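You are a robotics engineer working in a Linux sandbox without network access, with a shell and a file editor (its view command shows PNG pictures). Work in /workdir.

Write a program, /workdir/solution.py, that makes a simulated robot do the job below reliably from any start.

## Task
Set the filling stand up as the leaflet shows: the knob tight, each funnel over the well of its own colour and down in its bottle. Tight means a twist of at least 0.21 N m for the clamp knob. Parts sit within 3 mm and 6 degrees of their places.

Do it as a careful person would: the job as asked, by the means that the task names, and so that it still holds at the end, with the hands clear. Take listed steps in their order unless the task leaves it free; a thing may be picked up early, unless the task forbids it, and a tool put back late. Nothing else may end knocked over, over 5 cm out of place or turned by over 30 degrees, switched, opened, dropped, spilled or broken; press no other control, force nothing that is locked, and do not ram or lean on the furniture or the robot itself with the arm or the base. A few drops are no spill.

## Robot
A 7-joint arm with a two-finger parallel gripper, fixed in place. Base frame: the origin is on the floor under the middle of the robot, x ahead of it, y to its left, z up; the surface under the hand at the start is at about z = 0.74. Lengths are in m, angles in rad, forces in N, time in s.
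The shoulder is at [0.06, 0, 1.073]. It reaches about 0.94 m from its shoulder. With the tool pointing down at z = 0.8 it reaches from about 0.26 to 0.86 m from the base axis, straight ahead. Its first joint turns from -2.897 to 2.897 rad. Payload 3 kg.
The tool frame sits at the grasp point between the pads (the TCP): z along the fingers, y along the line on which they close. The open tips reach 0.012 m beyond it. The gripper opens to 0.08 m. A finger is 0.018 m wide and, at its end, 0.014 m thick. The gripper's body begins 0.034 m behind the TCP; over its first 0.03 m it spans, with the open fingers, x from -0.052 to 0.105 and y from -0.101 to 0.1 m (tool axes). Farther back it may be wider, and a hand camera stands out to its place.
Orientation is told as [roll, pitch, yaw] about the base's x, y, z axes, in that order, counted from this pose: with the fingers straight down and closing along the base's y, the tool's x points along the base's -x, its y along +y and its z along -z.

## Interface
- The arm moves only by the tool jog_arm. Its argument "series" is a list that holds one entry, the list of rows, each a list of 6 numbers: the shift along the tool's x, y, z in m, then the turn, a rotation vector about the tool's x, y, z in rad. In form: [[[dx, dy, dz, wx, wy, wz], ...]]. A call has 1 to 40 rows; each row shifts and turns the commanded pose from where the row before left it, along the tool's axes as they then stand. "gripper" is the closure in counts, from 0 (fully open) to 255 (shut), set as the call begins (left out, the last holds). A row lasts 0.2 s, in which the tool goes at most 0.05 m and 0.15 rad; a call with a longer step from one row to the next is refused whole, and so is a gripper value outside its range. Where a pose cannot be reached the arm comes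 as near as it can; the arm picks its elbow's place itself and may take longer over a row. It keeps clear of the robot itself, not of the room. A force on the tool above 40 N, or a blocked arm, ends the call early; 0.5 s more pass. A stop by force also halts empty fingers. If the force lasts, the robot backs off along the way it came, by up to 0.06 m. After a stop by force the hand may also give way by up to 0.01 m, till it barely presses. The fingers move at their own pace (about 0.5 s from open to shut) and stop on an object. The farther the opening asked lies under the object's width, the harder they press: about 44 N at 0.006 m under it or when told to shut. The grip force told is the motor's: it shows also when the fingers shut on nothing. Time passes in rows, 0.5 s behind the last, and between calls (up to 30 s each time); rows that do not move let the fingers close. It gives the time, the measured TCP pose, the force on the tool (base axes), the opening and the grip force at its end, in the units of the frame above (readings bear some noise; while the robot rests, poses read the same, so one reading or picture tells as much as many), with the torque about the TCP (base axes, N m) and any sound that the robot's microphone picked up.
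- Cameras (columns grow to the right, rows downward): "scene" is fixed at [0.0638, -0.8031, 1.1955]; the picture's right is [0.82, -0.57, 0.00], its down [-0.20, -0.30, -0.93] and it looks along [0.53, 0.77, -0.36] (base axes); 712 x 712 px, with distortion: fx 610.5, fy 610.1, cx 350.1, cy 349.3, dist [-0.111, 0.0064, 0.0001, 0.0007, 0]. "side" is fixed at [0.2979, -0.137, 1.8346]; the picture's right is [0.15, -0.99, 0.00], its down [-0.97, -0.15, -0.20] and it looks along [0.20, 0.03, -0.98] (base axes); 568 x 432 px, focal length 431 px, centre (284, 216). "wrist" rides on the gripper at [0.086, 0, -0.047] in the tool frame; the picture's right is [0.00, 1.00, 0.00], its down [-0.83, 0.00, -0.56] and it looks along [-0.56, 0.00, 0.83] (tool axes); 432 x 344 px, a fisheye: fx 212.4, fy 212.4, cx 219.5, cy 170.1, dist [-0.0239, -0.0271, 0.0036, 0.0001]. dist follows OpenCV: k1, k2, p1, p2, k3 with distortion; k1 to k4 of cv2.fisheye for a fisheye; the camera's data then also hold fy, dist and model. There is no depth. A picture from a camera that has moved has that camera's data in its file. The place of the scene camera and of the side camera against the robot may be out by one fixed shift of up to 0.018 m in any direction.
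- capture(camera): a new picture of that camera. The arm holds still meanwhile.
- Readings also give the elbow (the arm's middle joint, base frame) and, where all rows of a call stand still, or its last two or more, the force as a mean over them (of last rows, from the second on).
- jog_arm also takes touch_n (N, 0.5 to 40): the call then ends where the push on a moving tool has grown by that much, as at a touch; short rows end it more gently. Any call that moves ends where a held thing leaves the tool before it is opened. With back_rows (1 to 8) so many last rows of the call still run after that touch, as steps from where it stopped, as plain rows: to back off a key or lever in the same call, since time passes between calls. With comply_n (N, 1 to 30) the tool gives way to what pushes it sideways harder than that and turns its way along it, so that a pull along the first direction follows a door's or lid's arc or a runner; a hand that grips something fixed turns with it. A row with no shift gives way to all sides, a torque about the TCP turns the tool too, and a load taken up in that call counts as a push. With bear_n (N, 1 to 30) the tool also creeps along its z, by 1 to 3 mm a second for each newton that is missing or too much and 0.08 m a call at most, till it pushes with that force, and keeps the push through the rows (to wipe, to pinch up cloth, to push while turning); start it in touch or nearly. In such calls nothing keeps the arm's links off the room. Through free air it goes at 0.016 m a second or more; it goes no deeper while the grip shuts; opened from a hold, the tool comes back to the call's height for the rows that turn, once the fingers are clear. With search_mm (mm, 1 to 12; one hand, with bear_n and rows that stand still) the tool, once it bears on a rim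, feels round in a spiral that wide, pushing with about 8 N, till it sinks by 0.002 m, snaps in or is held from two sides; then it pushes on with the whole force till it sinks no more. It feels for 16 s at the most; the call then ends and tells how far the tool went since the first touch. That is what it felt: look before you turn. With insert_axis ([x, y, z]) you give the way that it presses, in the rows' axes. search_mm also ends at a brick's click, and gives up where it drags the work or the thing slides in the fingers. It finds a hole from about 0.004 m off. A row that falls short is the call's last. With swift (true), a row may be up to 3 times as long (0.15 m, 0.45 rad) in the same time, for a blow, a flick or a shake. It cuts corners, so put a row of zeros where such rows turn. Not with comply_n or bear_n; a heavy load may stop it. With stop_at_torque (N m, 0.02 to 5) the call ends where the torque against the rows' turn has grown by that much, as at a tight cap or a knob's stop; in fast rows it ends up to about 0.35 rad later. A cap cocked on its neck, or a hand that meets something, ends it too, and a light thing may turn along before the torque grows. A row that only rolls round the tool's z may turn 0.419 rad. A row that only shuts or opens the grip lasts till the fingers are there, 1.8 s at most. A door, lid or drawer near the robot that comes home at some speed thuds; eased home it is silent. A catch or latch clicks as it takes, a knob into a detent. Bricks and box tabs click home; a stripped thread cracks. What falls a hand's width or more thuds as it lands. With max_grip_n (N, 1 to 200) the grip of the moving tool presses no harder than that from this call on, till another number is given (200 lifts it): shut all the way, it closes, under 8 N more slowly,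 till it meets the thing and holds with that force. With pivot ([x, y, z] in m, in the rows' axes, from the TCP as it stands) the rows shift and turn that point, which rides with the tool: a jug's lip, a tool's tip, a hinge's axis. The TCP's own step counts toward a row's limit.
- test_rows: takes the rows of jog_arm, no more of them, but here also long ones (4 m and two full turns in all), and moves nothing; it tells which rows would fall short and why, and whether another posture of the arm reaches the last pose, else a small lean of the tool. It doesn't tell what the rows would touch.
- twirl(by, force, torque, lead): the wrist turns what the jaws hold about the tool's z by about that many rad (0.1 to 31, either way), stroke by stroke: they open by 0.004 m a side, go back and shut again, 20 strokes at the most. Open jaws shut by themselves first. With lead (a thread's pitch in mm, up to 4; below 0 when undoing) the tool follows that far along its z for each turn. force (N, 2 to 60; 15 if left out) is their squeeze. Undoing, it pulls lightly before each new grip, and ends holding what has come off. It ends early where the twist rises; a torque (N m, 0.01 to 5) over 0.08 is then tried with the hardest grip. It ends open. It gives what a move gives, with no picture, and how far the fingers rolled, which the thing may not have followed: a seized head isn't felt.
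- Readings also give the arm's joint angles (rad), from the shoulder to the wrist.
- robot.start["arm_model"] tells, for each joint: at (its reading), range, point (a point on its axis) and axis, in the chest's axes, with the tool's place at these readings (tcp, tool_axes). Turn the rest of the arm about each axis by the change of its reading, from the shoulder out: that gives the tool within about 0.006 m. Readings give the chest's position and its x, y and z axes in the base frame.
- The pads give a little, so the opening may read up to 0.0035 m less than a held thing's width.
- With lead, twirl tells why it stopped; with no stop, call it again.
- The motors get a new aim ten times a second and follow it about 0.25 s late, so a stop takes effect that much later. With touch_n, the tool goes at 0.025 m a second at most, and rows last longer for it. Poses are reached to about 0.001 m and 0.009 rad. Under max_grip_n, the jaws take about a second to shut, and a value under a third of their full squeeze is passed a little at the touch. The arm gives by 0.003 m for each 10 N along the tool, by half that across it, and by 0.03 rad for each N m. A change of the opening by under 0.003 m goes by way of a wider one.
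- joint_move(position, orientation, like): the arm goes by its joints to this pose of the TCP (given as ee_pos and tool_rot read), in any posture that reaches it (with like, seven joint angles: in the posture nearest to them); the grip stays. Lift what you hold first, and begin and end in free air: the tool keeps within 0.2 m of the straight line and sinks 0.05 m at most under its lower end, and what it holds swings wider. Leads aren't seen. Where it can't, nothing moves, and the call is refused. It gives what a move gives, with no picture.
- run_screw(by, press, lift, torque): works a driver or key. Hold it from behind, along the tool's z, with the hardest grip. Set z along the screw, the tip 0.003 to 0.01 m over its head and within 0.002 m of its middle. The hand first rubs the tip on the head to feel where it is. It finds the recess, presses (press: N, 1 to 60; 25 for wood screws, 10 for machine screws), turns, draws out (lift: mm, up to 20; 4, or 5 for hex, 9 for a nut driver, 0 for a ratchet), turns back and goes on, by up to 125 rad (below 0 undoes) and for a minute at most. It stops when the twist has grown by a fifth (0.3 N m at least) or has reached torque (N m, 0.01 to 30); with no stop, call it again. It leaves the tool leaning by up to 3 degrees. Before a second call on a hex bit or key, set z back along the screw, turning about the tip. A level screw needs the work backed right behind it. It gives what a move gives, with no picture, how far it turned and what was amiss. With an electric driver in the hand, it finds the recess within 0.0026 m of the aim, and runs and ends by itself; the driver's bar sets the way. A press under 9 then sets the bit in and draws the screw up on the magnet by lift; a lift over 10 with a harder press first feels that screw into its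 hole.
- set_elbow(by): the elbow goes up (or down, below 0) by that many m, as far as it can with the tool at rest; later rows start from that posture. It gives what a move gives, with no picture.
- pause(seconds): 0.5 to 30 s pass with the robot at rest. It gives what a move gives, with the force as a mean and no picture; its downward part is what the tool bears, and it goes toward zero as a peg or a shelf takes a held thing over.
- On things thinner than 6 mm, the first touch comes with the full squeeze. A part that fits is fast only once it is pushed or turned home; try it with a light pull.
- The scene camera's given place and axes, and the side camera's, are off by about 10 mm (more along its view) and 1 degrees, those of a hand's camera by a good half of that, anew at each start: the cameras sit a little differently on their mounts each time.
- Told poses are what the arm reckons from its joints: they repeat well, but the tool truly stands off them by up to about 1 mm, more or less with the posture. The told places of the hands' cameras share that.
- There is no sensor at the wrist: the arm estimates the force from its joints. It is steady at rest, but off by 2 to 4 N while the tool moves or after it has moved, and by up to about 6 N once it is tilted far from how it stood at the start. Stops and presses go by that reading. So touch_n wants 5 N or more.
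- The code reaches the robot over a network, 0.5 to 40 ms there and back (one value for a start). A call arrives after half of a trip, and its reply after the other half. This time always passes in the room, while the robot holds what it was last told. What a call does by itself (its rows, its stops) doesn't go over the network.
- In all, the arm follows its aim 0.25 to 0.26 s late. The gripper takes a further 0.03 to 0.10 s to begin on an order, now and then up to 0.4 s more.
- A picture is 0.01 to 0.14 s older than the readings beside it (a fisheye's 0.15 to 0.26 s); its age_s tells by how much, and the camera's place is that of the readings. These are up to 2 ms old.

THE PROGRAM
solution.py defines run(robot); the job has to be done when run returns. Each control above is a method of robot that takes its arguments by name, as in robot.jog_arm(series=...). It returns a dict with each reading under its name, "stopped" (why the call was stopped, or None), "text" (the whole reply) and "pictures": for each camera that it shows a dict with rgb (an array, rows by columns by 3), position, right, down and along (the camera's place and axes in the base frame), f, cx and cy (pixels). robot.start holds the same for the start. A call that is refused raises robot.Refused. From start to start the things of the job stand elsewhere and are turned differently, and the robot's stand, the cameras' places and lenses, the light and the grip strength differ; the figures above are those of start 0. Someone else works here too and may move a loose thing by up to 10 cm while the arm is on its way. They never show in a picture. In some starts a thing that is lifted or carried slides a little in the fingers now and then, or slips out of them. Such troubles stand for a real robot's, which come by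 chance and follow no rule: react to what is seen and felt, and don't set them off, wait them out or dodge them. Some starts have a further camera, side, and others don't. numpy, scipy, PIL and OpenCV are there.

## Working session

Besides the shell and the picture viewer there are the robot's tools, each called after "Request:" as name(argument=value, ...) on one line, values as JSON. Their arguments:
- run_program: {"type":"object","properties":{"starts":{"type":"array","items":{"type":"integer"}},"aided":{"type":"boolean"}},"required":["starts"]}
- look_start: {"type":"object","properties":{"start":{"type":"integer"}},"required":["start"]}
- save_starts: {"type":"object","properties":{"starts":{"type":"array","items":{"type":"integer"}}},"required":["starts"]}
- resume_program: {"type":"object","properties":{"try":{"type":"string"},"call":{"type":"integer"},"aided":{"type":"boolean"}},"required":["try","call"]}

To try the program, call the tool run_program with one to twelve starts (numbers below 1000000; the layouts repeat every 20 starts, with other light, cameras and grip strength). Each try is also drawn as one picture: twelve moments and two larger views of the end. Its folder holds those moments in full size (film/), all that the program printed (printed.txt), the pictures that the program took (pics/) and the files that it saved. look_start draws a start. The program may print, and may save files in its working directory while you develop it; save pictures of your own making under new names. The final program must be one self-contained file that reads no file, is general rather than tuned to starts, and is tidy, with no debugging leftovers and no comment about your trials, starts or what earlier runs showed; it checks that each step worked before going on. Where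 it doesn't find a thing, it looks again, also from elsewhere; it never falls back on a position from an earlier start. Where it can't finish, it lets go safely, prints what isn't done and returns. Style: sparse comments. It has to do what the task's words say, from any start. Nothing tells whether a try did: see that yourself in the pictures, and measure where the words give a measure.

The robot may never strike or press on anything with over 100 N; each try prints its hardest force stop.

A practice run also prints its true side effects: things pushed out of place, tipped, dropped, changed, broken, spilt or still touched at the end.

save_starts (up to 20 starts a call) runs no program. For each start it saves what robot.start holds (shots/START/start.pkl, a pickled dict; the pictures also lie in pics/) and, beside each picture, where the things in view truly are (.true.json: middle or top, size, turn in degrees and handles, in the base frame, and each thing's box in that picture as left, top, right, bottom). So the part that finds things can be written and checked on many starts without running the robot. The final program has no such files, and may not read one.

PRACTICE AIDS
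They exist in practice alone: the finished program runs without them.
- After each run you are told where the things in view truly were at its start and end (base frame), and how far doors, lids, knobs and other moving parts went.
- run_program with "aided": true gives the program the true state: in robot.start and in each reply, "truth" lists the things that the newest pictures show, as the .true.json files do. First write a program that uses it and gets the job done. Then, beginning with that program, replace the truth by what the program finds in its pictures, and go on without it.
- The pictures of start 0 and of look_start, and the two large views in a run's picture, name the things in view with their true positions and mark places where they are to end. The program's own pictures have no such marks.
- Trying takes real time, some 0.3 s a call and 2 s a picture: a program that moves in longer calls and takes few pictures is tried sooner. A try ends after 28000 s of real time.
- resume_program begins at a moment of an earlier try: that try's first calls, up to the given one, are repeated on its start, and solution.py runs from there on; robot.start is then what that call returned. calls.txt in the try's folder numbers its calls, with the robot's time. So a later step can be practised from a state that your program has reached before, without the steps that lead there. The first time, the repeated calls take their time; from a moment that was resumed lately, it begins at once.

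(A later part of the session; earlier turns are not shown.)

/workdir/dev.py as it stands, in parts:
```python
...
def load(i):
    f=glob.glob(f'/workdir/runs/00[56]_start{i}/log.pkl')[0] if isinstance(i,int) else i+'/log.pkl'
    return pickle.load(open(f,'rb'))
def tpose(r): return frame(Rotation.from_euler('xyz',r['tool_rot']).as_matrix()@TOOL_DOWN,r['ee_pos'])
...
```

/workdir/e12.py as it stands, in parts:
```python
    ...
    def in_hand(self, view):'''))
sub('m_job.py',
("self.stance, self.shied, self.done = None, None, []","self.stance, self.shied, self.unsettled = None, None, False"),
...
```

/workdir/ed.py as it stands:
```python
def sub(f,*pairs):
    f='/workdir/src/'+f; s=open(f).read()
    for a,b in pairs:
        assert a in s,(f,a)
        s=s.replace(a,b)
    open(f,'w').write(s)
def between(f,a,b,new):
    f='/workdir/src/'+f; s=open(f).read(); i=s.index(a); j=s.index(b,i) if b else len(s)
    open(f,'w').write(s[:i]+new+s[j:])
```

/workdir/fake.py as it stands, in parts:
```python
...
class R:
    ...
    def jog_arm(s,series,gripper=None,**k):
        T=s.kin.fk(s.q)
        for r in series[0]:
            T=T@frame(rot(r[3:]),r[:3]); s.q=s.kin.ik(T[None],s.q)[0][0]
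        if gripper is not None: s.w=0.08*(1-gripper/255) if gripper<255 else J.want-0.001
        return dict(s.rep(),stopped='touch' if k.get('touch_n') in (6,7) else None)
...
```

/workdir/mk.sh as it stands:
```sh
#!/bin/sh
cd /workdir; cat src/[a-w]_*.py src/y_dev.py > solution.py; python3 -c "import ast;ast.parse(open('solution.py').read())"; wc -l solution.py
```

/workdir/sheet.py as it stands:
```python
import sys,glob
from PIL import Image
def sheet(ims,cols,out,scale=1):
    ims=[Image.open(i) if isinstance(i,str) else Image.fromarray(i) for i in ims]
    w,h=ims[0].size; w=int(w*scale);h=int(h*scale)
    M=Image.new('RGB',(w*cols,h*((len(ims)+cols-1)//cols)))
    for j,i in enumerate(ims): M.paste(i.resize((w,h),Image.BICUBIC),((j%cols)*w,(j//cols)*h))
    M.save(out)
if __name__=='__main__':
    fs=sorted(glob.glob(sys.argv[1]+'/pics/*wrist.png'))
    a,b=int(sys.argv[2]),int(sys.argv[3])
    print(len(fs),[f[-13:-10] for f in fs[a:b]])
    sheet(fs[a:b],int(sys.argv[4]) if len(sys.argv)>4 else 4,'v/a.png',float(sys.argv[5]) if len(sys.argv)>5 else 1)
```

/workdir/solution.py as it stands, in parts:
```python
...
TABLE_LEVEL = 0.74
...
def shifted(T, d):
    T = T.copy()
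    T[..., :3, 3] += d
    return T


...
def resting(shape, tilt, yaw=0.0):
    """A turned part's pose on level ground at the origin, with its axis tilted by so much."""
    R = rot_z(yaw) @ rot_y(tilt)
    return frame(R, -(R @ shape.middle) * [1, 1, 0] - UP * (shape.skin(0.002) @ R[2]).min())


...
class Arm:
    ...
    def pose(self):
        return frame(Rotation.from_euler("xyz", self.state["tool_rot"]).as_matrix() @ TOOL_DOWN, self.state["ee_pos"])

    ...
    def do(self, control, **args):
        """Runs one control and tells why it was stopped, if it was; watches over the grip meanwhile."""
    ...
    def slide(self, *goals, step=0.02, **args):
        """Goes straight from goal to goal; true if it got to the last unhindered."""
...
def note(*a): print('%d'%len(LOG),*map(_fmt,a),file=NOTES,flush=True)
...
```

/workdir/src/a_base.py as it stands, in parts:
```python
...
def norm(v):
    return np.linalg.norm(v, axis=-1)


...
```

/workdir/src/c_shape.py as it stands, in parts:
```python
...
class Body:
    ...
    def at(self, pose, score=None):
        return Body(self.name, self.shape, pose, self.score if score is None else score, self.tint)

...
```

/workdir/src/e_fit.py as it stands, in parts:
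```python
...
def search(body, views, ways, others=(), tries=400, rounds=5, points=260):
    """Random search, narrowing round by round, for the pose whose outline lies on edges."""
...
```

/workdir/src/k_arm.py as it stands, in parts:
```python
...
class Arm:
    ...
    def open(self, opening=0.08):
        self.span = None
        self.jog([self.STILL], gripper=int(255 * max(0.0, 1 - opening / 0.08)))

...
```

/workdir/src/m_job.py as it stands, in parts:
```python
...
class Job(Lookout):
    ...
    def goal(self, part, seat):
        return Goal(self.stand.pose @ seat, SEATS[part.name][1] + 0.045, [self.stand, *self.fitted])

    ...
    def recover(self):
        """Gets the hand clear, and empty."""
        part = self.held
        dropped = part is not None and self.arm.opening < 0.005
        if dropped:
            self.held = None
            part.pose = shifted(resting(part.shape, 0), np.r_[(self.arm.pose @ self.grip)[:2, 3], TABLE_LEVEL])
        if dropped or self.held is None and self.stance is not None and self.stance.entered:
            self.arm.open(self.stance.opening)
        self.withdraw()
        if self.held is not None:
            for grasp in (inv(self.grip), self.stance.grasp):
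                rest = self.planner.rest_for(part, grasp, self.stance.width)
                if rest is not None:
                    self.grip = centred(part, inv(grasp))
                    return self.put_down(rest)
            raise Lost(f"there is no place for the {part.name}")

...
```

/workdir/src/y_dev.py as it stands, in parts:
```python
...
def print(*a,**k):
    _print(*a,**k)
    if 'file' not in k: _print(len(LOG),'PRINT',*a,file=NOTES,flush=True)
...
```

View /workdir/v/a.png

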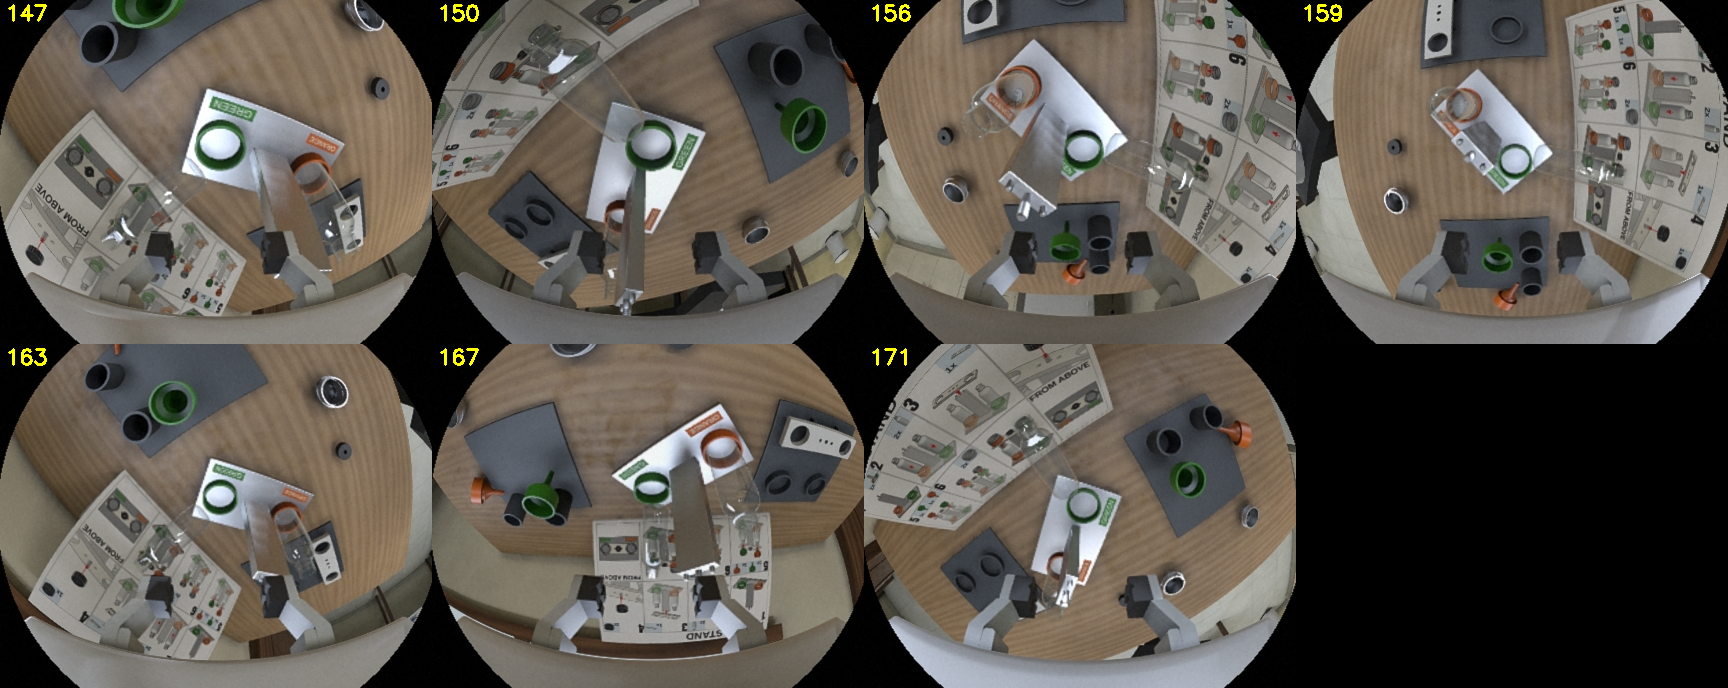

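```bash
cd /workdir && export OMP_NUM_THREADS=1 OPENBLAS_NUM_THREADS=1 && cat > t84.py <<'E'
from dev import *
import re
for r in sorted(glob.glob('runs/0[23]*_start*')):
    try: L=open(r+'/notes.txt').read().splitlines()
    except: continue
    ks=[i for i,l in enumerate(L) if 'has slipped' in l]
    if not ks: continue
    log=pickle.load(open(r+'/log.pkl','rb'))['log']
    for i in ks:
        n=int(L[i].split()[0]); T=tpose(log[n-1][2])
        name=[l.split()[2] for l in L[:i] if l.split()[1]=='approach'][-1]
        st=[re.search(r'stand [\d.]+ (?:err\S+ \S+ \S+|at(\[[^\]]+\]))',l) for l in L[:i] if l.split()[1]=='stand']
        st=[m[1] for m in st if m and m[1]]
        if not st: continue
        st=np.array(eval(st[-1])); g=[int(l.split()[0]) for l in L[:i] if l.split()[1]=='width'][-1]
        t0=log[g-1][2]['t']; t1=log[n-2][2]['t']
        after=[l for l in L[i:] if l.split()[1]=='confirm' and l.split()[2]==name and float(l.split()[3])>(0.2 if name=='bottle' else 0.4)]
        print(r[5:],n,name,'dt %.0f'%(t1-t0),log[n-2][0][:5],'d %.2f z %.2f'%(norm(T[:2,3]-st[:2]),T[2,3]),'->',after[0].split(';')[0].split(' ',3)[3] if after else None)
E
python3 t84.py
```

```text
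022_start48 99 bottle dt 25 jog_a d 0.46 z 0.80 -> 0.46 at[0.412, 0.466, 0.765] t90.5
022_start48 515 funnel dt 6 joint d 0.40 z 0.91 -> 0.84 at[0.579, -0.21, 0.788] t0.0
023_start46 193 bridge dt 12 joint d 0.00 z 1.00 -> 0.84 at[0.577, 0.068, 0.765] t0.0
025_start65 188 bridge dt 4 jog_a d 0.27 z 0.81 -> 0.84 at[0.569, 0.252, 0.765] t0.0
025_start66 481 cup dt 4 jog_a d 0.18 z 0.83 -> 0.71 at[0.613, -0.328, 0.756] t0.0
025_start69 518 cup dt 2 jog_a d 0.43 z 0.79 -> 0.85 at[0.819, -0.168, 0.756] t0.0
025_start71 200 bridge dt 11 joint d 0.02 z 1.00 -> 0.58 at[0.58, 0.037, 0.767] t0.0
025_start71 658 cup dt 20 joint d 0.06 z 1.03 -> 0.48 at[0.867, 0.082, 0.77] t117.7
025_start75 525 cup dt 6 jog_a d 0.25 z 0.88 -> 0.83 at[0.62, -0.349, 0.765] t0.0
026_start82 139 bottle dt 6 jog_a d 0.26 z 1.00 -> 0.35 at[0.443, 0.762, 0.825] t0.0
026_start82 171 bottle dt 12 jog_a d 0.30 z 1.14 -> 0.38 at[0.24, 0.852, 0.764] t90.7
026_start82 616 cup dt 4 jog_a d 0.25 z 0.84 -> 0.63 at[0.578, 0.239, 0.752] t0.0
027_start101 93 bottle dt 22 jog_a d 0.56 z 0.79 -> 0.46 at[0.432, 0.408, 0.764] t90.1
027_start101 276 bridge dt 15 joint d 0.00 z 1.00 -> 0.75 at[0.667, 0.041, 0.764] t0.0
027_start101 416 bridge dt 101 joint d 0.34 z 1.08 -> 0.84 at[0.649, 0.296, 0.76] t10.7
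027_start105 519 cup dt 13 joint d 0.41 z 0.89 -> 0.80 at[0.424, 0.353, 0.757] t0.0
027_start106 345 funnel dt 5 jog_a d 0.33 z 0.89 -> 0.85 at[0.685, -0.494, 0.787] t0.0
027_start106 519 cup dt 5 jog_a d 0.19 z 0.86 -> 0.78 at[0.646, -0.328, 0.756] t0.0
028_start115 186 bottle dt 17 pause d 0.07 z 0.97 -> 0.35 at[0.663, -0.03, 0.831] t0.0
028_start118 343 knob dt 4 jog_a d 0.26 z 0.83 -> 0.55 at[0.604, -0.242, 0.755] t0.0
028_start139 201 bridge dt 8 jog_a d 0.25 z 0.89 -> 0.83 at[0.309, 0.548, 0.765] t0.0
029_start179 243 knob dt 2 jog_a d 0.17 z 0.78 -> 0.71 at[0.405, 0.344, 0.748] t0.0
029_start179 560 cup dt 10 joint d 0.13 z 1.00 -> 0.66 at[0.602, 0.244, 0.763] t21.2
029_start199 182 bridge dt 6 jog_a d 0.25 z 0.86 -> 0.84 at[0.315, 0.555, 0.765] t0.0
029_start199 562 cup dt 6 jog_a d 0.44 z 0.88 -> 0.68 at[0.739, 0.163, 0.762] t0.0
030_start152 398 funnel dt 4 jog_a d 0.24 z 0.88 -> 0.75 at[0.674, -0.288, 0.768] t67.1
030_start152 549 funnel dt 16 joint d 0.07 z 1.07 -> 0.76 at[0.737, -0.073, 0.759] t66.9
031_start136 90 bottle dt 15 joint d 0.43 z 0.86 -> 0.38 at[0.631, 0.006, 0.761] t91.5
031_start137 85 bottle dt 9 joint d 0.43 z 0.86 -> 0.43 at[0.739, 0.493, 0.765] t90.6
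031_start137 175 bottle dt 4 jog_a d 0.49 z 0.82 -> 0.43 at[0.375, 0.493, 0.765] t90.1
031_start138 336 funnel dt 3 jog_a d 0.20 z 0.85 -> 0.82 at[0.653, -0.177, 0.788] t0.0
031_start145 467 cup dt 6 jog_a d 0.15 z 0.87 -> 0.74 at[0.401, -0.081, 0.757] t179.4
031_start145 590 cup dt 2 jog_a d 0.50 z 0.79 -> 0.77 at[0.434, 0.403, 0.757] t0.0
033_start149 450 funnel dt 6 jog_a d 0.30 z 0.91 -> 0.75 at[0.656, -0.042, 0.768] t67.3
033_start155 355 funnel dt 4 jog_a d 0.44 z 0.86 -> 0.72 at[0.512, -0.563, 0.76] t67.1
034_start156 473 cup dt 5 jog_a d 0.20 z 0.87 -> 0.80 at[0.61, 0.413, 0.757] t0.0
034_start156 568 cup dt 18 jog_a d 0.07 z 1.02 -> None
034_start157 544 cup dt 5 jog_a d 0.22 z 0.86 -> 0.83 at[0.553, -0.232, 0.764] t0.0
034_start162 141 bottle dt 23 joint d 0.07 z 0.97 -> None
034_start165 330 funnel dt 4 jog_a d 0.25 z 0.88 -> 0.75 at[0.633, -0.235, 0.766] t67.1
034_start165 381 funnel dt 4 jog_a d 0.24 z 0.82 -> 0.76 at[0.629, -0.235, 0.766] t66.9
034_start165 442 funnel dt 10 joint d 0.15 z 1.01 -> 0.61 at[0.71, -0.053, 0.778] t179.8
034_start165 508 funnel dt 4 jog_a d 0.18 z 0.81 -> 0.75 at[0.349, 0.473, 0.758] t67.0
034_start167 255 bridge dt 15 joint d 0.06 z 1.01 -> 0.80 at[0.354, 0.536, 0.764] t10.1
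034_start167 645 cup dt 12 jog_a d 0.33 z 0.87 -> 0.80 at[0.737, 0.407, 0.756] t0.0
```

```bash
cd /workdir && export OMP_NUM_THREADS=1 OPENBLAS_NUM_THREADS=1 && python3 - <<'E'
from ed import sub
sub('m_job.py',
('''            self.held = None
            part.pose = shifted(resting(part.shape, 0), np.r_[(self.arm.pose @ self.grip)[:2, 3], TABLE_LEVEL])
''','''            self.held, place = None, (self.arm.pose @ self.grip)[:2, 3]
            over = norm(place - self.stance.pose[:2, 3]) < 0.025
            part.pose = self.stance.pose if over else shifted(resting(part.shape, 0), np.r_[place, TABLE_LEVEL])
'''))
E
cat > drops.py <<'E'


ODDS=dict(bottle=0.3,bridge=0.45,knob=0.55,funnel=0.55,cup=0.65); RNG=np.random.default_rng(); DONE={}
_hover=Job.hover
def _h(s,goal):
    view=_hover(s,goal); part=s.held
    if s.stand in goal.fixture and RNG.random()<ODDS[part.name]*0.5**DONE.get(id(part),0):
        DONE[id(part)]=DONE.get(id(part),0)+1
        out=(s.arm.pose@s.grip)[:2,3]-s.stand.pose[:2,3]
        a=np.arctan2(out[1],out[0])+RNG.uniform(-1.7,1.7) if part.name=='bottle' else RNG.uniform(0,6.3)
        r=RNG.choice([0.002,0.006,0.012,0.02,0.035]); d=np.array([r*np.cos(a),r*np.sin(a),RNG.uniform(-0.02,0.02)])
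        s.arm.slide(shifted(s.arm.pose,d),touch_n=9); note('DROP',part.name,d*1000)
        s.arm.robot.jog_arm(series=[[[0.0]*6]],gripper=int(255*max(0,1-(s.arm.opening+0.012)/0.08)))
        s.arm.robot.jog_arm(series=[[[0.0]*6]],gripper=255)
        s.arm.do('pause',seconds=0.5)
    return view
Job.hover=_h
_locate=Job.locate
def _l(s,part):
    try: return _locate(s,part)
    finally: note('TRUTH',*['%s %s t%d'%(t['name'].split()[-1],t['centre'],t['tilt']) for t in CUR if part.name in t['name'].split()[-1]])
Job.locate=_l
E
./mk.sh; cat drops.py >> solution.py; python3 -c "import ast;ast.parse(open('solution.py').read())"
```

```text
2218 solution.py
```

Request:
run_program(starts=[300,302,303,304,305,306,309,310,311,314,318,319], aided=true)

```text
start 300: the program ran to its end; ended at 1693 s after 1026 calls; force stops 0; side effects: none; picture: runs/035_start300/film.png
truly, at the start (base frame, m): filling stand middle [0.453, -0.059, 0.845], turned -82.0 degrees; funnel bridge middle [0.56, 0.225, 0.765], turned -58.0 degrees; open bottle middle [0.691, 0.324, 0.825], turned 180.0 degrees; filling funnel middle [0.487, -0.265, 0.78], turned -7.0 degrees; strainer cup middle [0.686, -0.211, 0.764], turned -169.0 degrees; open bottle middle [0.599, -0.011, 0.817], turned -26.0 degrees; filling funnel middle [0.425, -0.385, 0.78], turned -104.0 degrees; strainer cup middle [0.675, -0.351, 0.764], turned 74.0 degrees; clamp knob middle [0.833, -0.348, 0.749], turned 130.0 degrees
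truly, at the end (base frame, m): filling stand middle [0.453, -0.059, 0.845], turned -82.0 degrees; funnel bridge middle [0.453, -0.059, 0.932], turned -83.0 degrees; open bottle middle [0.443, 0.008, 0.83], turned -176.0 degrees; filling funnel middle [0.443, 0.01, 0.923], turned -4.0 degrees; strainer cup middle [0.462, -0.126, 0.961], turned -153.0 degrees; open bottle middle [0.464, -0.127, 0.83], turned 128.0 degrees; filling funnel middle [0.461, -0.126, 0.923], turned -64.0 degrees; strainer cup middle [0.443, 0.01, 0.961], turned 103.0 degrees; clamp knob middle [0.453, -0.059, 0.946], turned -117.0 degrees; parts board middle [0.658, -0.32, 0.772], turned -90.0 degrees
Trying again: the part has slipped
Trying again: the part has slipped
Going back: a bottle no longer shows in its well
Trying again: the part has slipped
The knob is down and bears a twist of 0.59 N m.
Trying again: the part has slipped
Trying again: the part has slipped
Trying again: the part has slipped
The stand is set up.
cpu 145 calls 1026 t 1693

start 302: the program ran to its end; ended at 542 s after 379 calls; force stops 0; side effects: none; picture: runs/035_start302/film.png
truly, at the start (base frame, m): filling stand middle [0.565, 0.524, 0.845], turned -7.0 degrees; funnel bridge middle [0.327, 0.639, 0.765], turned -45.0 degrees; open bottle middle [0.229, 0.784, 0.817], turned -76.0 degrees; filling funnel middle [0.861, 0.245, 0.763], turned -150.0 degrees; strainer cup middle [0.497, 0.277, 0.756], turned -73.0 degrees; open bottle middle [0.45, 0.774, 0.825], turned 32.0 degrees; filling funnel middle [0.727, 0.361, 0.788], turned 72.0 degrees; strainer cup middle [0.695, 0.116, 0.756], turned 89.0 degrees; clamp knob middle [0.428, 0.372, 0.749], turned 176.0 degrees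; parts board middle [0.38, 0.692, 0.751], turned -45.0 degrees
truly, at the end (base frame, m): filling stand middle [0.565, 0.524, 0.845], turned -7.0 degrees; funnel bridge middle [0.327, 0.639, 0.765], turned -45.0 degrees; open bottle middle [0.317, 0.978, 0.764], turned 93.0 degrees; filling funnel middle [0.861, 0.245, 0.763], turned -150.0 degrees; strainer cup middle [0.497, 0.277, 0.756], turned -73.0 degrees; open bottle middle [0.497, 0.531, 0.83], turned 12.0 degrees; filling funnel middle [0.727, 0.361, 0.788], turned 72.0 degrees; strainer cup middle [0.695, 0.116, 0.756], turned 89.0 degrees; clamp knob middle [0.428, 0.372, 0.749], turned 176.0 degrees
Trying again: the part has slipped
Taking the other bottle first: the bottle wasn't found
Trying again: the bottle seems to have moved
Stopped: the bottle wasn't found. Not done: bottle, bridge, knob, funnel, cup
cpu 94 calls 379 t 542

start 303: the program ran to its end; ended at 862 s after 579 calls; force stops 0; side effects: none; picture: runs/035_start303/film.png
truly, at the start (base frame, m): filling stand middle [0.308, 0.553, 0.845], turned 137.0 degrees; funnel bridge middle [0.115, 0.78, 0.765], turned -45.0 degrees; open bottle middle [0.228, 0.776, 0.825], turned 25.0 degrees; filling funnel middle [0.547, 0.306, 0.788], turned -151.0 degrees; strainer cup middle [0.429, 0.621, 0.756], turned 49.0 degrees; open bottle middle [0.098, 0.487, 0.817], turned -179.0 degrees; filling funnel middle [0.694, 0.533, 0.78], turned -64.0 degrees; strainer cup middle [0.432, 0.32, 0.756], turned 75.0 degrees; clamp knob middle [0.595, 0.472, 0.757], turned 11.0 degrees
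truly, at the end (base frame, m): filling stand middle [0.308, 0.553, 0.845], turned 137.0 degrees; funnel bridge middle [0.115, 0.78, 0.765], turned -45.0 degrees; open bottle middle [0.259, 0.599, 0.83], turned 166.0 degrees; filling funnel middle [0.547, 0.306, 0.788], turned -151.0 degrees; strainer cup middle [0.432, 0.621, 0.756], turned 48.0 degrees; open bottle middle [0.398, 0.555, 0.792], turned 145.0 degrees; filling funnel middle [0.694, 0.533, 0.78], turned -64.0 degrees; strainer cup middle [0.432, 0.32, 0.756], turned 75.0 degrees; clamp knob middle [0.595, 0.472, 0.757], turned 11.0 degrees; parts board middle [0.55, 0.451, 0.772], turned -45.0 degrees; leaflet middle [0.55, 0.797, 0.873], turned -44.0 degrees
Trying again: the part has slipped
Trying again: the bottle seems to have moved
Trying again: the part has slipped
Going back: a bottle no longer shows in its well
Stopped: the bottle wasn't found. Not done: bottle, bridge, knob, funnel, cup
cpu 121 calls 579 t 862

start 304: the program ran to its end; ended at 1439 s after 904 calls; force stops 0; side effects: none; picture: runs/035_start304/film.png
truly, at the start (base frame, m): filling stand middle [0.563, -0.163, 0.845], turned 159.0 degrees; funnel bridge middle [0.583, 0.12, 0.765], turned -90.0 degrees; open bottle middle [0.449, 0.158, 0.817], turned -54.0 degrees; filling funnel middle [0.719, -0.59, 0.78], turned -66.0 degrees; strainer cup middle [0.419, -0.407, 0.756], turned -43.0 degrees; open bottle middle [0.729, 0.119, 0.825], turned -179.0 degrees; filling funnel middle [0.63, -0.382, 0.788], turned 130.0 degrees; strainer cup middle [0.608, -0.508, 0.764], turned 169.0 degrees; clamp knob middle [0.732, -0.155, 0.749], turned 47.0 degrees
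truly, at the end (base frame, m): filling stand middle [0.563, -0.163, 0.845], turned 159.0 degrees; funnel bridge middle [0.564, -0.163, 0.932], turned 159.0 degrees; open bottle middle [0.499, -0.141, 0.83], turned 46.0 degrees; filling funnel middle [0.627, -0.188, 0.923], turned -25.0 degrees; strainer cup middle [0.626, -0.188, 0.961], turned -51.0 degrees; open bottle middle [0.627, -0.187, 0.83], turned 173.0 degrees; filling funnel middle [0.501, -0.139, 0.923], turned -8.0 degrees; strainer cup middle [0.501, -0.14, 0.961], turned -168.0 degrees; clamp knob middle [0.563, -0.163, 0.946], turned 1.0 degrees
Trying again: the part has slipped
Trying again: the part has slipped
The knob is down and bears a twist of 0.51 N m.
Trying again: the part has slipped
Trying again: the part has slipped
Trying again: the part has slipped
The stand is set up.
cpu 118 calls 904 t 1438

start 305: the program ran to its end; ended at 528 s after 359 calls; force stops 0; side effects: none; picture: runs/035_start305/film.png
truly, at the start (base frame, m): filling stand middle [0.541, -0.012, 0.845], turned -15.0 degrees; funnel bridge middle [0.567, 0.254, 0.765], turned -98.0 degrees; open bottle middle [0.725, 0.066, 0.817], turned -170.0 degrees; filling funnel middle [0.836, -0.398, 0.78], turned 5.0 degrees; strainer cup middle [0.629, -0.513, 0.756], turned -6.0 degrees; open bottle middle [0.803, 0.314, 0.817], turned 122.0 degrees; filling funnel middle [0.607, -0.254, 0.788], turned 175.0 degrees; strainer cup middle [0.469, -0.167, 0.756], turned 74.0 degrees; clamp knob middle [0.584, -0.393, 0.757], turned 176.0 degrees; parts board middle [0.658, -0.32, 0.772], turned -90.0 degrees
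truly, at the end (base frame, m): filling stand middle [0.541, -0.012, 0.845], turned -15.0 degrees; funnel bridge middle [0.481, -0.111, 0.745], turned 164.0 degrees; open bottle middle [0.627, 0.046, 0.779], turned 155.0 degrees; filling funnel middle [0.836, -0.398, 0.78], turned 5.0 degrees; strainer cup middle [0.629, -0.513, 0.756], turned -6.0 degrees; open bottle middle [0.477, 0.006, 0.83], turned -173.0 degrees; filling funnel middle [0.607, -0.254, 0.788], turned 175.0 degrees; strainer cup middle [0.469, -0.167, 0.756], turned 74.0 degrees; clamp knob middle [0.584, -0.393, 0.757], turned 176.0 degrees; parts board middle [0.658, -0.32, 0.772], turned -90.0 degrees; leaflet middle [0.918, -0.083, 0.873], turned -86.0 degrees
Trying again: the part has slipped
Going back: a bottle no longer shows in its well
Stopped: the bridge can't be grasped. Not done: bridge, knob, funnel, cup
cpu 74 calls 359 t 528

start 306: the program ran to its end; ended at 374 s after 275 calls; force stops 0; side effects: none; picture: runs/035_start306/film.png
truly, at the start (base frame, m): filling stand middle [0.521, -0.205, 0.845], turned -89.0 degrees; funnel bridge middle [0.583, 0.07, 0.765], turned -90.0 degrees; open bottle middle [0.687, -0.189, 0.817], turned -6.0 degrees; filling funnel middle [0.687, -0.498, 0.788], turned -32.0 degrees; strainer cup middle [0.636, -0.34, 0.761], turned 88.0 degrees; open bottle middle [0.427, 0.024, 0.817], turned 22.0 degrees; filling funnel middle [0.721, -0.365, 0.788], turned 98.0 degrees; strainer cup middle [0.497, -0.524, 0.756], turned -24.0 degrees; clamp knob middle [0.387, -0.302, 0.749], turned 43.0 degrees
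truly, at the end (base frame, m): filling stand middle [0.521, -0.205, 0.845], turned -89.0 degrees; funnel bridge middle [0.583, 0.07, 0.765], turned -90.0 degrees; open bottle middle [0.521, -0.138, 0.83], turned -21.0 degrees; filling funnel middle [0.687, -0.498, 0.788], turned -32.0 degrees; strainer cup middle [0.636, -0.34, 0.761], turned 88.0 degrees; open bottle middle [0.522, -0.273, 0.83], turned -36.0 degrees; filling funnel middle [0.721, -0.365, 0.788], turned 98.0 degrees; strainer cup middle [0.497, -0.524, 0.756], turned -24.0 degrees; clamp knob middle [0.387, -0.302, 0.749], turned 43.0 degrees
Trying again: the part has slipped
Trying again: the part has slipped
Stopped: the bottle wasn't found. Not done: bottle, bridge, knob, funnel, cup
cpu 62 calls 275 t 374

start 309: the program ran to its end; ended at 1549 s after 947 calls; force stops 0; side effects: none; picture: runs/035_start309/film.png
truly, at the start (base frame, m): filling stand middle [0.657, 0.227, 0.845], turned -81.0 degrees; funnel bridge middle [0.562, 0.57, 0.765], turned -94.0 degrees; open bottle middle [0.685, 0.361, 0.774], turned -9.0 degrees; filling funnel middle [0.666, -0.072, 0.788], turned 89.0 degrees; strainer cup middle [0.819, -0.166, 0.756], turned 102.0 degrees; open bottle middle [0.509, 0.343, 0.817], turned -131.0 degrees; filling funnel middle [0.825, -0.043, 0.78], turned -142.0 degrees; strainer cup middle [0.593, -0.103, 0.764], turned -88.0 degrees; clamp knob middle [0.522, 0.246, 0.749], turned -146.0 degrees
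truly, at the end (base frame, m): filling stand middle [0.656, 0.228, 0.845], turned -80.0 degrees; funnel bridge middle [0.656, 0.228, 0.932], turned -79.0 degrees; open bottle middle [0.668, 0.161, 0.83], turned 121.0 degrees; filling funnel middle [0.643, 0.294, 0.923], turned 70.0 degrees; strainer cup middle [0.669, 0.163, 0.961], turned 115.0 degrees; open bottle middle [0.644, 0.296, 0.83], turned -173.0 degrees; filling funnel middle [0.67, 0.163, 0.923], turned -62.0 degrees; strainer cup middle [0.644, 0.293, 0.961], turned -48.0 degrees; clamp knob middle [0.656, 0.228, 0.946], turned -68.0 degrees; leaflet middle [0.904, 0.239, 0.873], turned -91.0 degrees; parts board middle [0.658, -0.02, 0.772], turned -90.0 degrees
Trying again: the part has slipped
Trying again: the part has slipped
Trying again: the knob isn't tight yet
The knob is down and bears a twist of 0.37 N m.
Trying again: the part has slipped
Trying again: the part has slipped
Trying again: the part has slipped
Trying again: the part has slipped
The stand is set up.
cpu 127 calls 947 t 1549

start 310: the program ran to its end; ended at 587 s after 415 calls; force stops 0; side effects: none; picture: runs/035_start310/film.png
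truly, at the start (base frame, m): filling stand middle [0.546, 0.437, 0.845], turned -124.0 degrees; funnel bridge middle [0.292, 0.603, 0.765], turned -45.0 degrees; open bottle middle [0.207, 0.757, 0.817], turned 133.0 degrees; filling funnel middle [0.776, 0.252, 0.788], turned 81.0 degrees; strainer cup middle [0.662, 0.232, 0.764], turned 58.0 degrees; open bottle middle [0.486, 0.565, 0.817], turned 179.0 degrees; filling funnel middle [0.628, 0.126, 0.78], turned -147.0 degrees; strainer cup middle [0.746, 0.065, 0.756], turned 80.0 degrees; clamp knob middle [0.448, 0.151, 0.749], turned -92.0 degrees
truly, at the end (base frame, m): filling stand middle [0.546, 0.437, 0.845], turned -124.0 degrees; funnel bridge middle [0.6, 0.381, 0.754], turned -124.0 degrees; open bottle middle [0.584, 0.494, 0.83], turned 145.0 degrees; filling funnel middle [0.776, 0.252, 0.788], turned 81.0 degrees; strainer cup middle [0.662, 0.232, 0.764], turned 58.0 degrees; open bottle middle [0.509, 0.382, 0.83], turned -167.0 degrees; filling funnel middle [0.628, 0.126, 0.78], turned -147.0 degrees; strainer cup middle [0.746, 0.065, 0.756], turned 80.0 degrees; clamp knob middle [0.448, 0.151, 0.749], turned -92.0 degrees; parts board middle [0.727, 0.274, 0.772], turned -45.0 degrees; leaflet middle [0.679, 0.692, 0.873], turned -43.0 degrees; parts board middle [0.345, 0.656, 0.751], turned -45.0 degrees
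Trying again: the part has slipped
Trying again: the part has slipped
Going back: a bottle no longer shows in its well
Stopped: the bridge can't be grasped. Not done: bridge, knob, funnel, cup
cpu 80 calls 415 t 587

start 311: the program ran to its end; ended at 1126 s after 664 calls; force stops 0; side effects: none; picture: runs/035_start311/film.png
truly, at the start (base frame, m): filling stand middle [0.597, -0.09, 0.845], turned 171.0 degrees; funnel bridge middle [0.54, 0.133, 0.765], turned -82.0 degrees; open bottle middle [0.602, 0.244, 0.825], turned 14.0 degrees; filling funnel middle [0.699, -0.527, 0.788], turned -25.0 degrees; strainer cup middle [0.67, -0.365, 0.764], turned -94.0 degrees; open bottle middle [0.733, -0.066, 0.764], turned 164.0 degrees; filling funnel middle [0.531, -0.219, 0.78], turned -83.0 degrees; strainer cup middle [0.454, -0.544, 0.756], turned -91.0 degrees; clamp knob middle [0.766, -0.097, 0.749], turned -144.0 degrees; parts board middle [0.614, 0.143, 0.751], turned -82.0 degrees
truly, at the end (base frame, m): filling stand middle [0.597, -0.09, 0.845], turned 171.0 degrees; funnel bridge middle [0.597, -0.089, 0.932], turned 171.0 degrees; open bottle middle [0.665, -0.102, 0.83], turned 5.0 degrees; filling funnel middle [0.796, -0.556, 0.763], turned -169.0 degrees; strainer cup middle [0.67, -0.365, 0.764], turned -94.0 degrees; open bottle middle [0.53, -0.08, 0.83], turned -141.0 degrees; filling funnel middle [0.529, -0.077, 0.923], turned -170.0 degrees; strainer cup middle [0.454, -0.544, 0.756], turned -91.0 degrees; clamp knob middle [0.597, -0.09, 0.946], turned 154.0 degrees; parts board middle [0.658, -0.42, 0.772], turned -90.0 degrees; leaflet middle [0.913, -0.12, 0.873], turned -85.0 degrees
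Trying again: the part has slipped
The knob is down and bears a twist of 0.56 N m.
Trying again: the part has slipped
Trying again: the part has slipped
Trying again: the part has slipped
Stopped: the funnel can't be grasped. Not done: funnel, cup
cpu 110 calls 664 t 1126

start 314: the program ran to its end; ended at 628 s after 433 calls; force stops 0; side effects: none; picture: runs/035_start314/film.png
truly, at the start (base frame, m): filling stand middle [0.618, 0.269, 0.845], turned -36.0 degrees; funnel bridge middle [0.683, 0.52, 0.765], turned -90.0 degrees; open bottle middle [0.571, 0.549, 0.817], turned 156.0 degrees; filling funnel middle [0.906, -0.008, 0.78], turned -55.0 degrees; strainer cup middle [0.85, -0.115, 0.763], turned -28.0 degrees; open bottle middle [0.812, 0.358, 0.817], turned 30.0 degrees; filling funnel middle [0.818, 0.133, 0.763], turned -160.0 degrees; strainer cup middle [0.697, -0.028, 0.764], turned 149.0 degrees; clamp knob middle [0.732, -0.148, 0.749], turned -23.0 degrees
truly, at the end (base frame, m): filling stand middle [0.618, 0.269, 0.845], turned -36.0 degrees; funnel bridge middle [0.618, 0.268, 0.932], turned -35.0 degrees; open bottle middle [0.564, 0.308, 0.83], turned 127.0 degrees; filling funnel middle [0.906, -0.008, 0.78], turned -55.0 degrees; strainer cup middle [0.85, -0.115, 0.763], turned -28.0 degrees; open bottle middle [0.672, 0.231, 0.83], turned 158.0 degrees; filling funnel middle [0.818, 0.133, 0.763], turned -160.0 degrees; strainer cup middle [0.697, -0.028, 0.764], turned 149.0 degrees; clamp knob middle [0.86, 0.371, 0.749], turned -151.0 degrees
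Trying again: the part has slipped
Trying again: the part has slipped
Stopped: the knob can't be grasped. Not done: knob, funnel, cup
cpu 88 calls 433 t 628

start 318: the program ran to its end; ended at 436 s after 300 calls; force stops 0; side effects: none; picture: runs/035_start318/film.png
truly, at the start (base frame, m): filling stand middle [0.588, 0.018, 0.845], turned 106.0 degrees; funnel bridge middle [0.583, 0.27, 0.765], turned -90.0 degrees; open bottle middle [0.494, 0.28, 0.817], turned 172.0 degrees; filling funnel middle [0.654, -0.175, 0.788], turned -95.0 degrees; strainer cup middle [0.558, -0.152, 0.763], turned 32.0 degrees; open bottle middle [0.723, -0.073, 0.817], turned -101.0 degrees; filling funnel middle [0.86, -0.322, 0.78], turned -123.0 degrees; strainer cup middle [0.426, -0.173, 0.756], turned 70.0 degrees; clamp knob middle [0.611, -0.237, 0.757], turned -6.0 degrees
truly, at the end (base frame, m): filling stand middle [0.588, 0.018, 0.845], turned 106.0 degrees; funnel bridge middle [0.588, 0.017, 0.932], turned -74.0 degrees; open bottle middle [0.57, 0.083, 0.83], turned -178.0 degrees; filling funnel middle [0.654, -0.175, 0.788], turned -95.0 degrees; strainer cup middle [0.558, -0.152, 0.763], turned 32.0 degrees; open bottle middle [0.608, -0.048, 0.83], turned -145.0 degrees; filling funnel middle [0.86, -0.322, 0.78], turned -123.0 degrees; strainer cup middle [0.426, -0.173, 0.756], turned 70.0 degrees; clamp knob middle [0.736, 0.03, 0.749], turned 96.0 degrees; parts board middle [0.658, -0.27, 0.772], turned -90.0 degrees
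Trying again: the part has slipped
Stopped: the knob can't be grasped. Not done: knob, funnel, cup
cpu 59 calls 300 t 436

start 319: the program ran to its end; ended at 1354 s after 811 calls; force stops 0; side effects: none; picture: runs/035_start319/film.png
truly, at the start (base frame, m): filling stand middle [0.54, 0.452, 0.845], turned 50.0 degrees; funnel bridge middle [0.309, 0.548, 0.765], turned -33.0 degrees; open bottle middle [0.314, 0.738, 0.825], turned -155.0 degrees; filling funnel middle [0.888, 0.335, 0.762], turned -49.0 degrees; strainer cup middle [0.796, 0.106, 0.763], turned -29.0 degrees; open bottle middle [0.697, 0.421, 0.817], turned 173.0 degrees; filling funnel middle [0.694, 0.141, 0.788], turned -135.0 degrees; strainer cup middle [0.573, 0.178, 0.756], turned -180.0 degrees; clamp knob middle [0.405, 0.343, 0.749], turned 162.0 degrees
truly, at the end (base frame, m): filling stand middle [0.54, 0.452, 0.845], turned 50.0 degrees; funnel bridge middle [0.541, 0.451, 0.932], turned -130.0 degrees; open bottle middle [0.498, 0.401, 0.83], turned -115.0 degrees; filling funnel middle [0.498, 0.4, 0.923], turned -92.0 degrees; strainer cup middle [0.498, 0.4, 0.961], turned 4.0 degrees; open bottle middle [0.583, 0.503, 0.83], turned -42.0 degrees; filling funnel middle [0.583, 0.503, 0.923], turned -100.0 degrees; strainer cup middle [0.583, 0.503, 0.961], turned -158.0 degrees; clamp knob middle [0.54, 0.452, 0.946], turned 109.0 degrees; leaflet middle [0.782, 0.575, 0.873], turned -46.0 degrees; parts board middle [0.762, 0.239, 0.772], turned -45.0 degrees; parts board middle [0.35, 0.612, 0.751], turned -33.0 degrees
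Trying again: the part has slipped
Trying again: the part has slipped
The knob is down and bears a twist of 0.76 N m.
Trying again: the part has slipped
Trying again: the part has slipped
The stand is set up.
cpu 130 calls 811 t 1354
```

```bash
cd /workdir && ls && wc -l src/*.py && ls runs | tail -30
```

```text
bak
calls.py
dev.py
drops.py
e1.py
e10.py
e11.py
e12.py
e2.py
e3.py
e4.py
e5.py
e6.py
e7.py
e8.py
e9.py
ed.py
ends.py
fake.py
final.sh
lint.py
mk.sh
nt.sh
offs.py
pics
replay.py
run1.py
run2.py
run3.py
run4.py
runs
same.py
sheet.py
shots
solution.py
src
start0
t1.py
t10.py
t11.py
t12.py
t13.py
t14.py
t15.py
t16.py
t17.py
t18.py
t19.py
t2.py
t20.py
t21.py
t22.py
t23.py
t24.py
t25.py
t26.py
t27.py
t28.py
t29.py
t3.py
t30.py
t31.py
t32.py
t33.py
t34.py
t35.py
t36.py
t37.py
t38.py
t39.py
t4.py
t40.py
t41.py
t42.py
t43.py
t44.py
t45.py
t46.py
t47.py
t48.py
t49.py
t5.py
t50.py
t51.py
t52.py
t53.py
t54.py
t55.py
t56.py
t57.py
t58.py
t59.py
t6.py
t60.py
t61.py
t62.py
t63.py
t64.py
t65.py
t66.py
t67.py
t68.py
t69.py
t7.py
t70.py
t71.py
t72.py
t73.py
t74.py
t75.py
t76.py
t77.py
t78.py
t79.py
t8.py
t80.py
t81.py
t82.py
t83.py
t84.py
t9.py
v
   144 src/a_base.py
    59 src/b_view.py
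   183 src/c_shape.py
    46 src/d_models.py
   223 src/e_fit.py
    64 src/f_calib.py
    55 src/g_scan.py
   264 src/h_find.py
    60 src/i_scene.py
   380 src/j_plan.py
    98 src/k_arm.py
   257 src/l_look.py
   331 src/m_job.py
    38 src/x_collect.py
    54 src/y_dev.py
  2256 total
032_start172
032_start219
033_start149
033_start153
033_start155
033_start163
034_start156
034_start157
034_start158
034_start162
034_start164
034_start165
034_start167
034_start168
034_start169
034_start171
034_start174
034_start181
035_start300
035_start302
035_start303
035_start304
035_start305
035_start306
035_start309
035_start310
035_start311
035_start314
035_start318
035_start319
```

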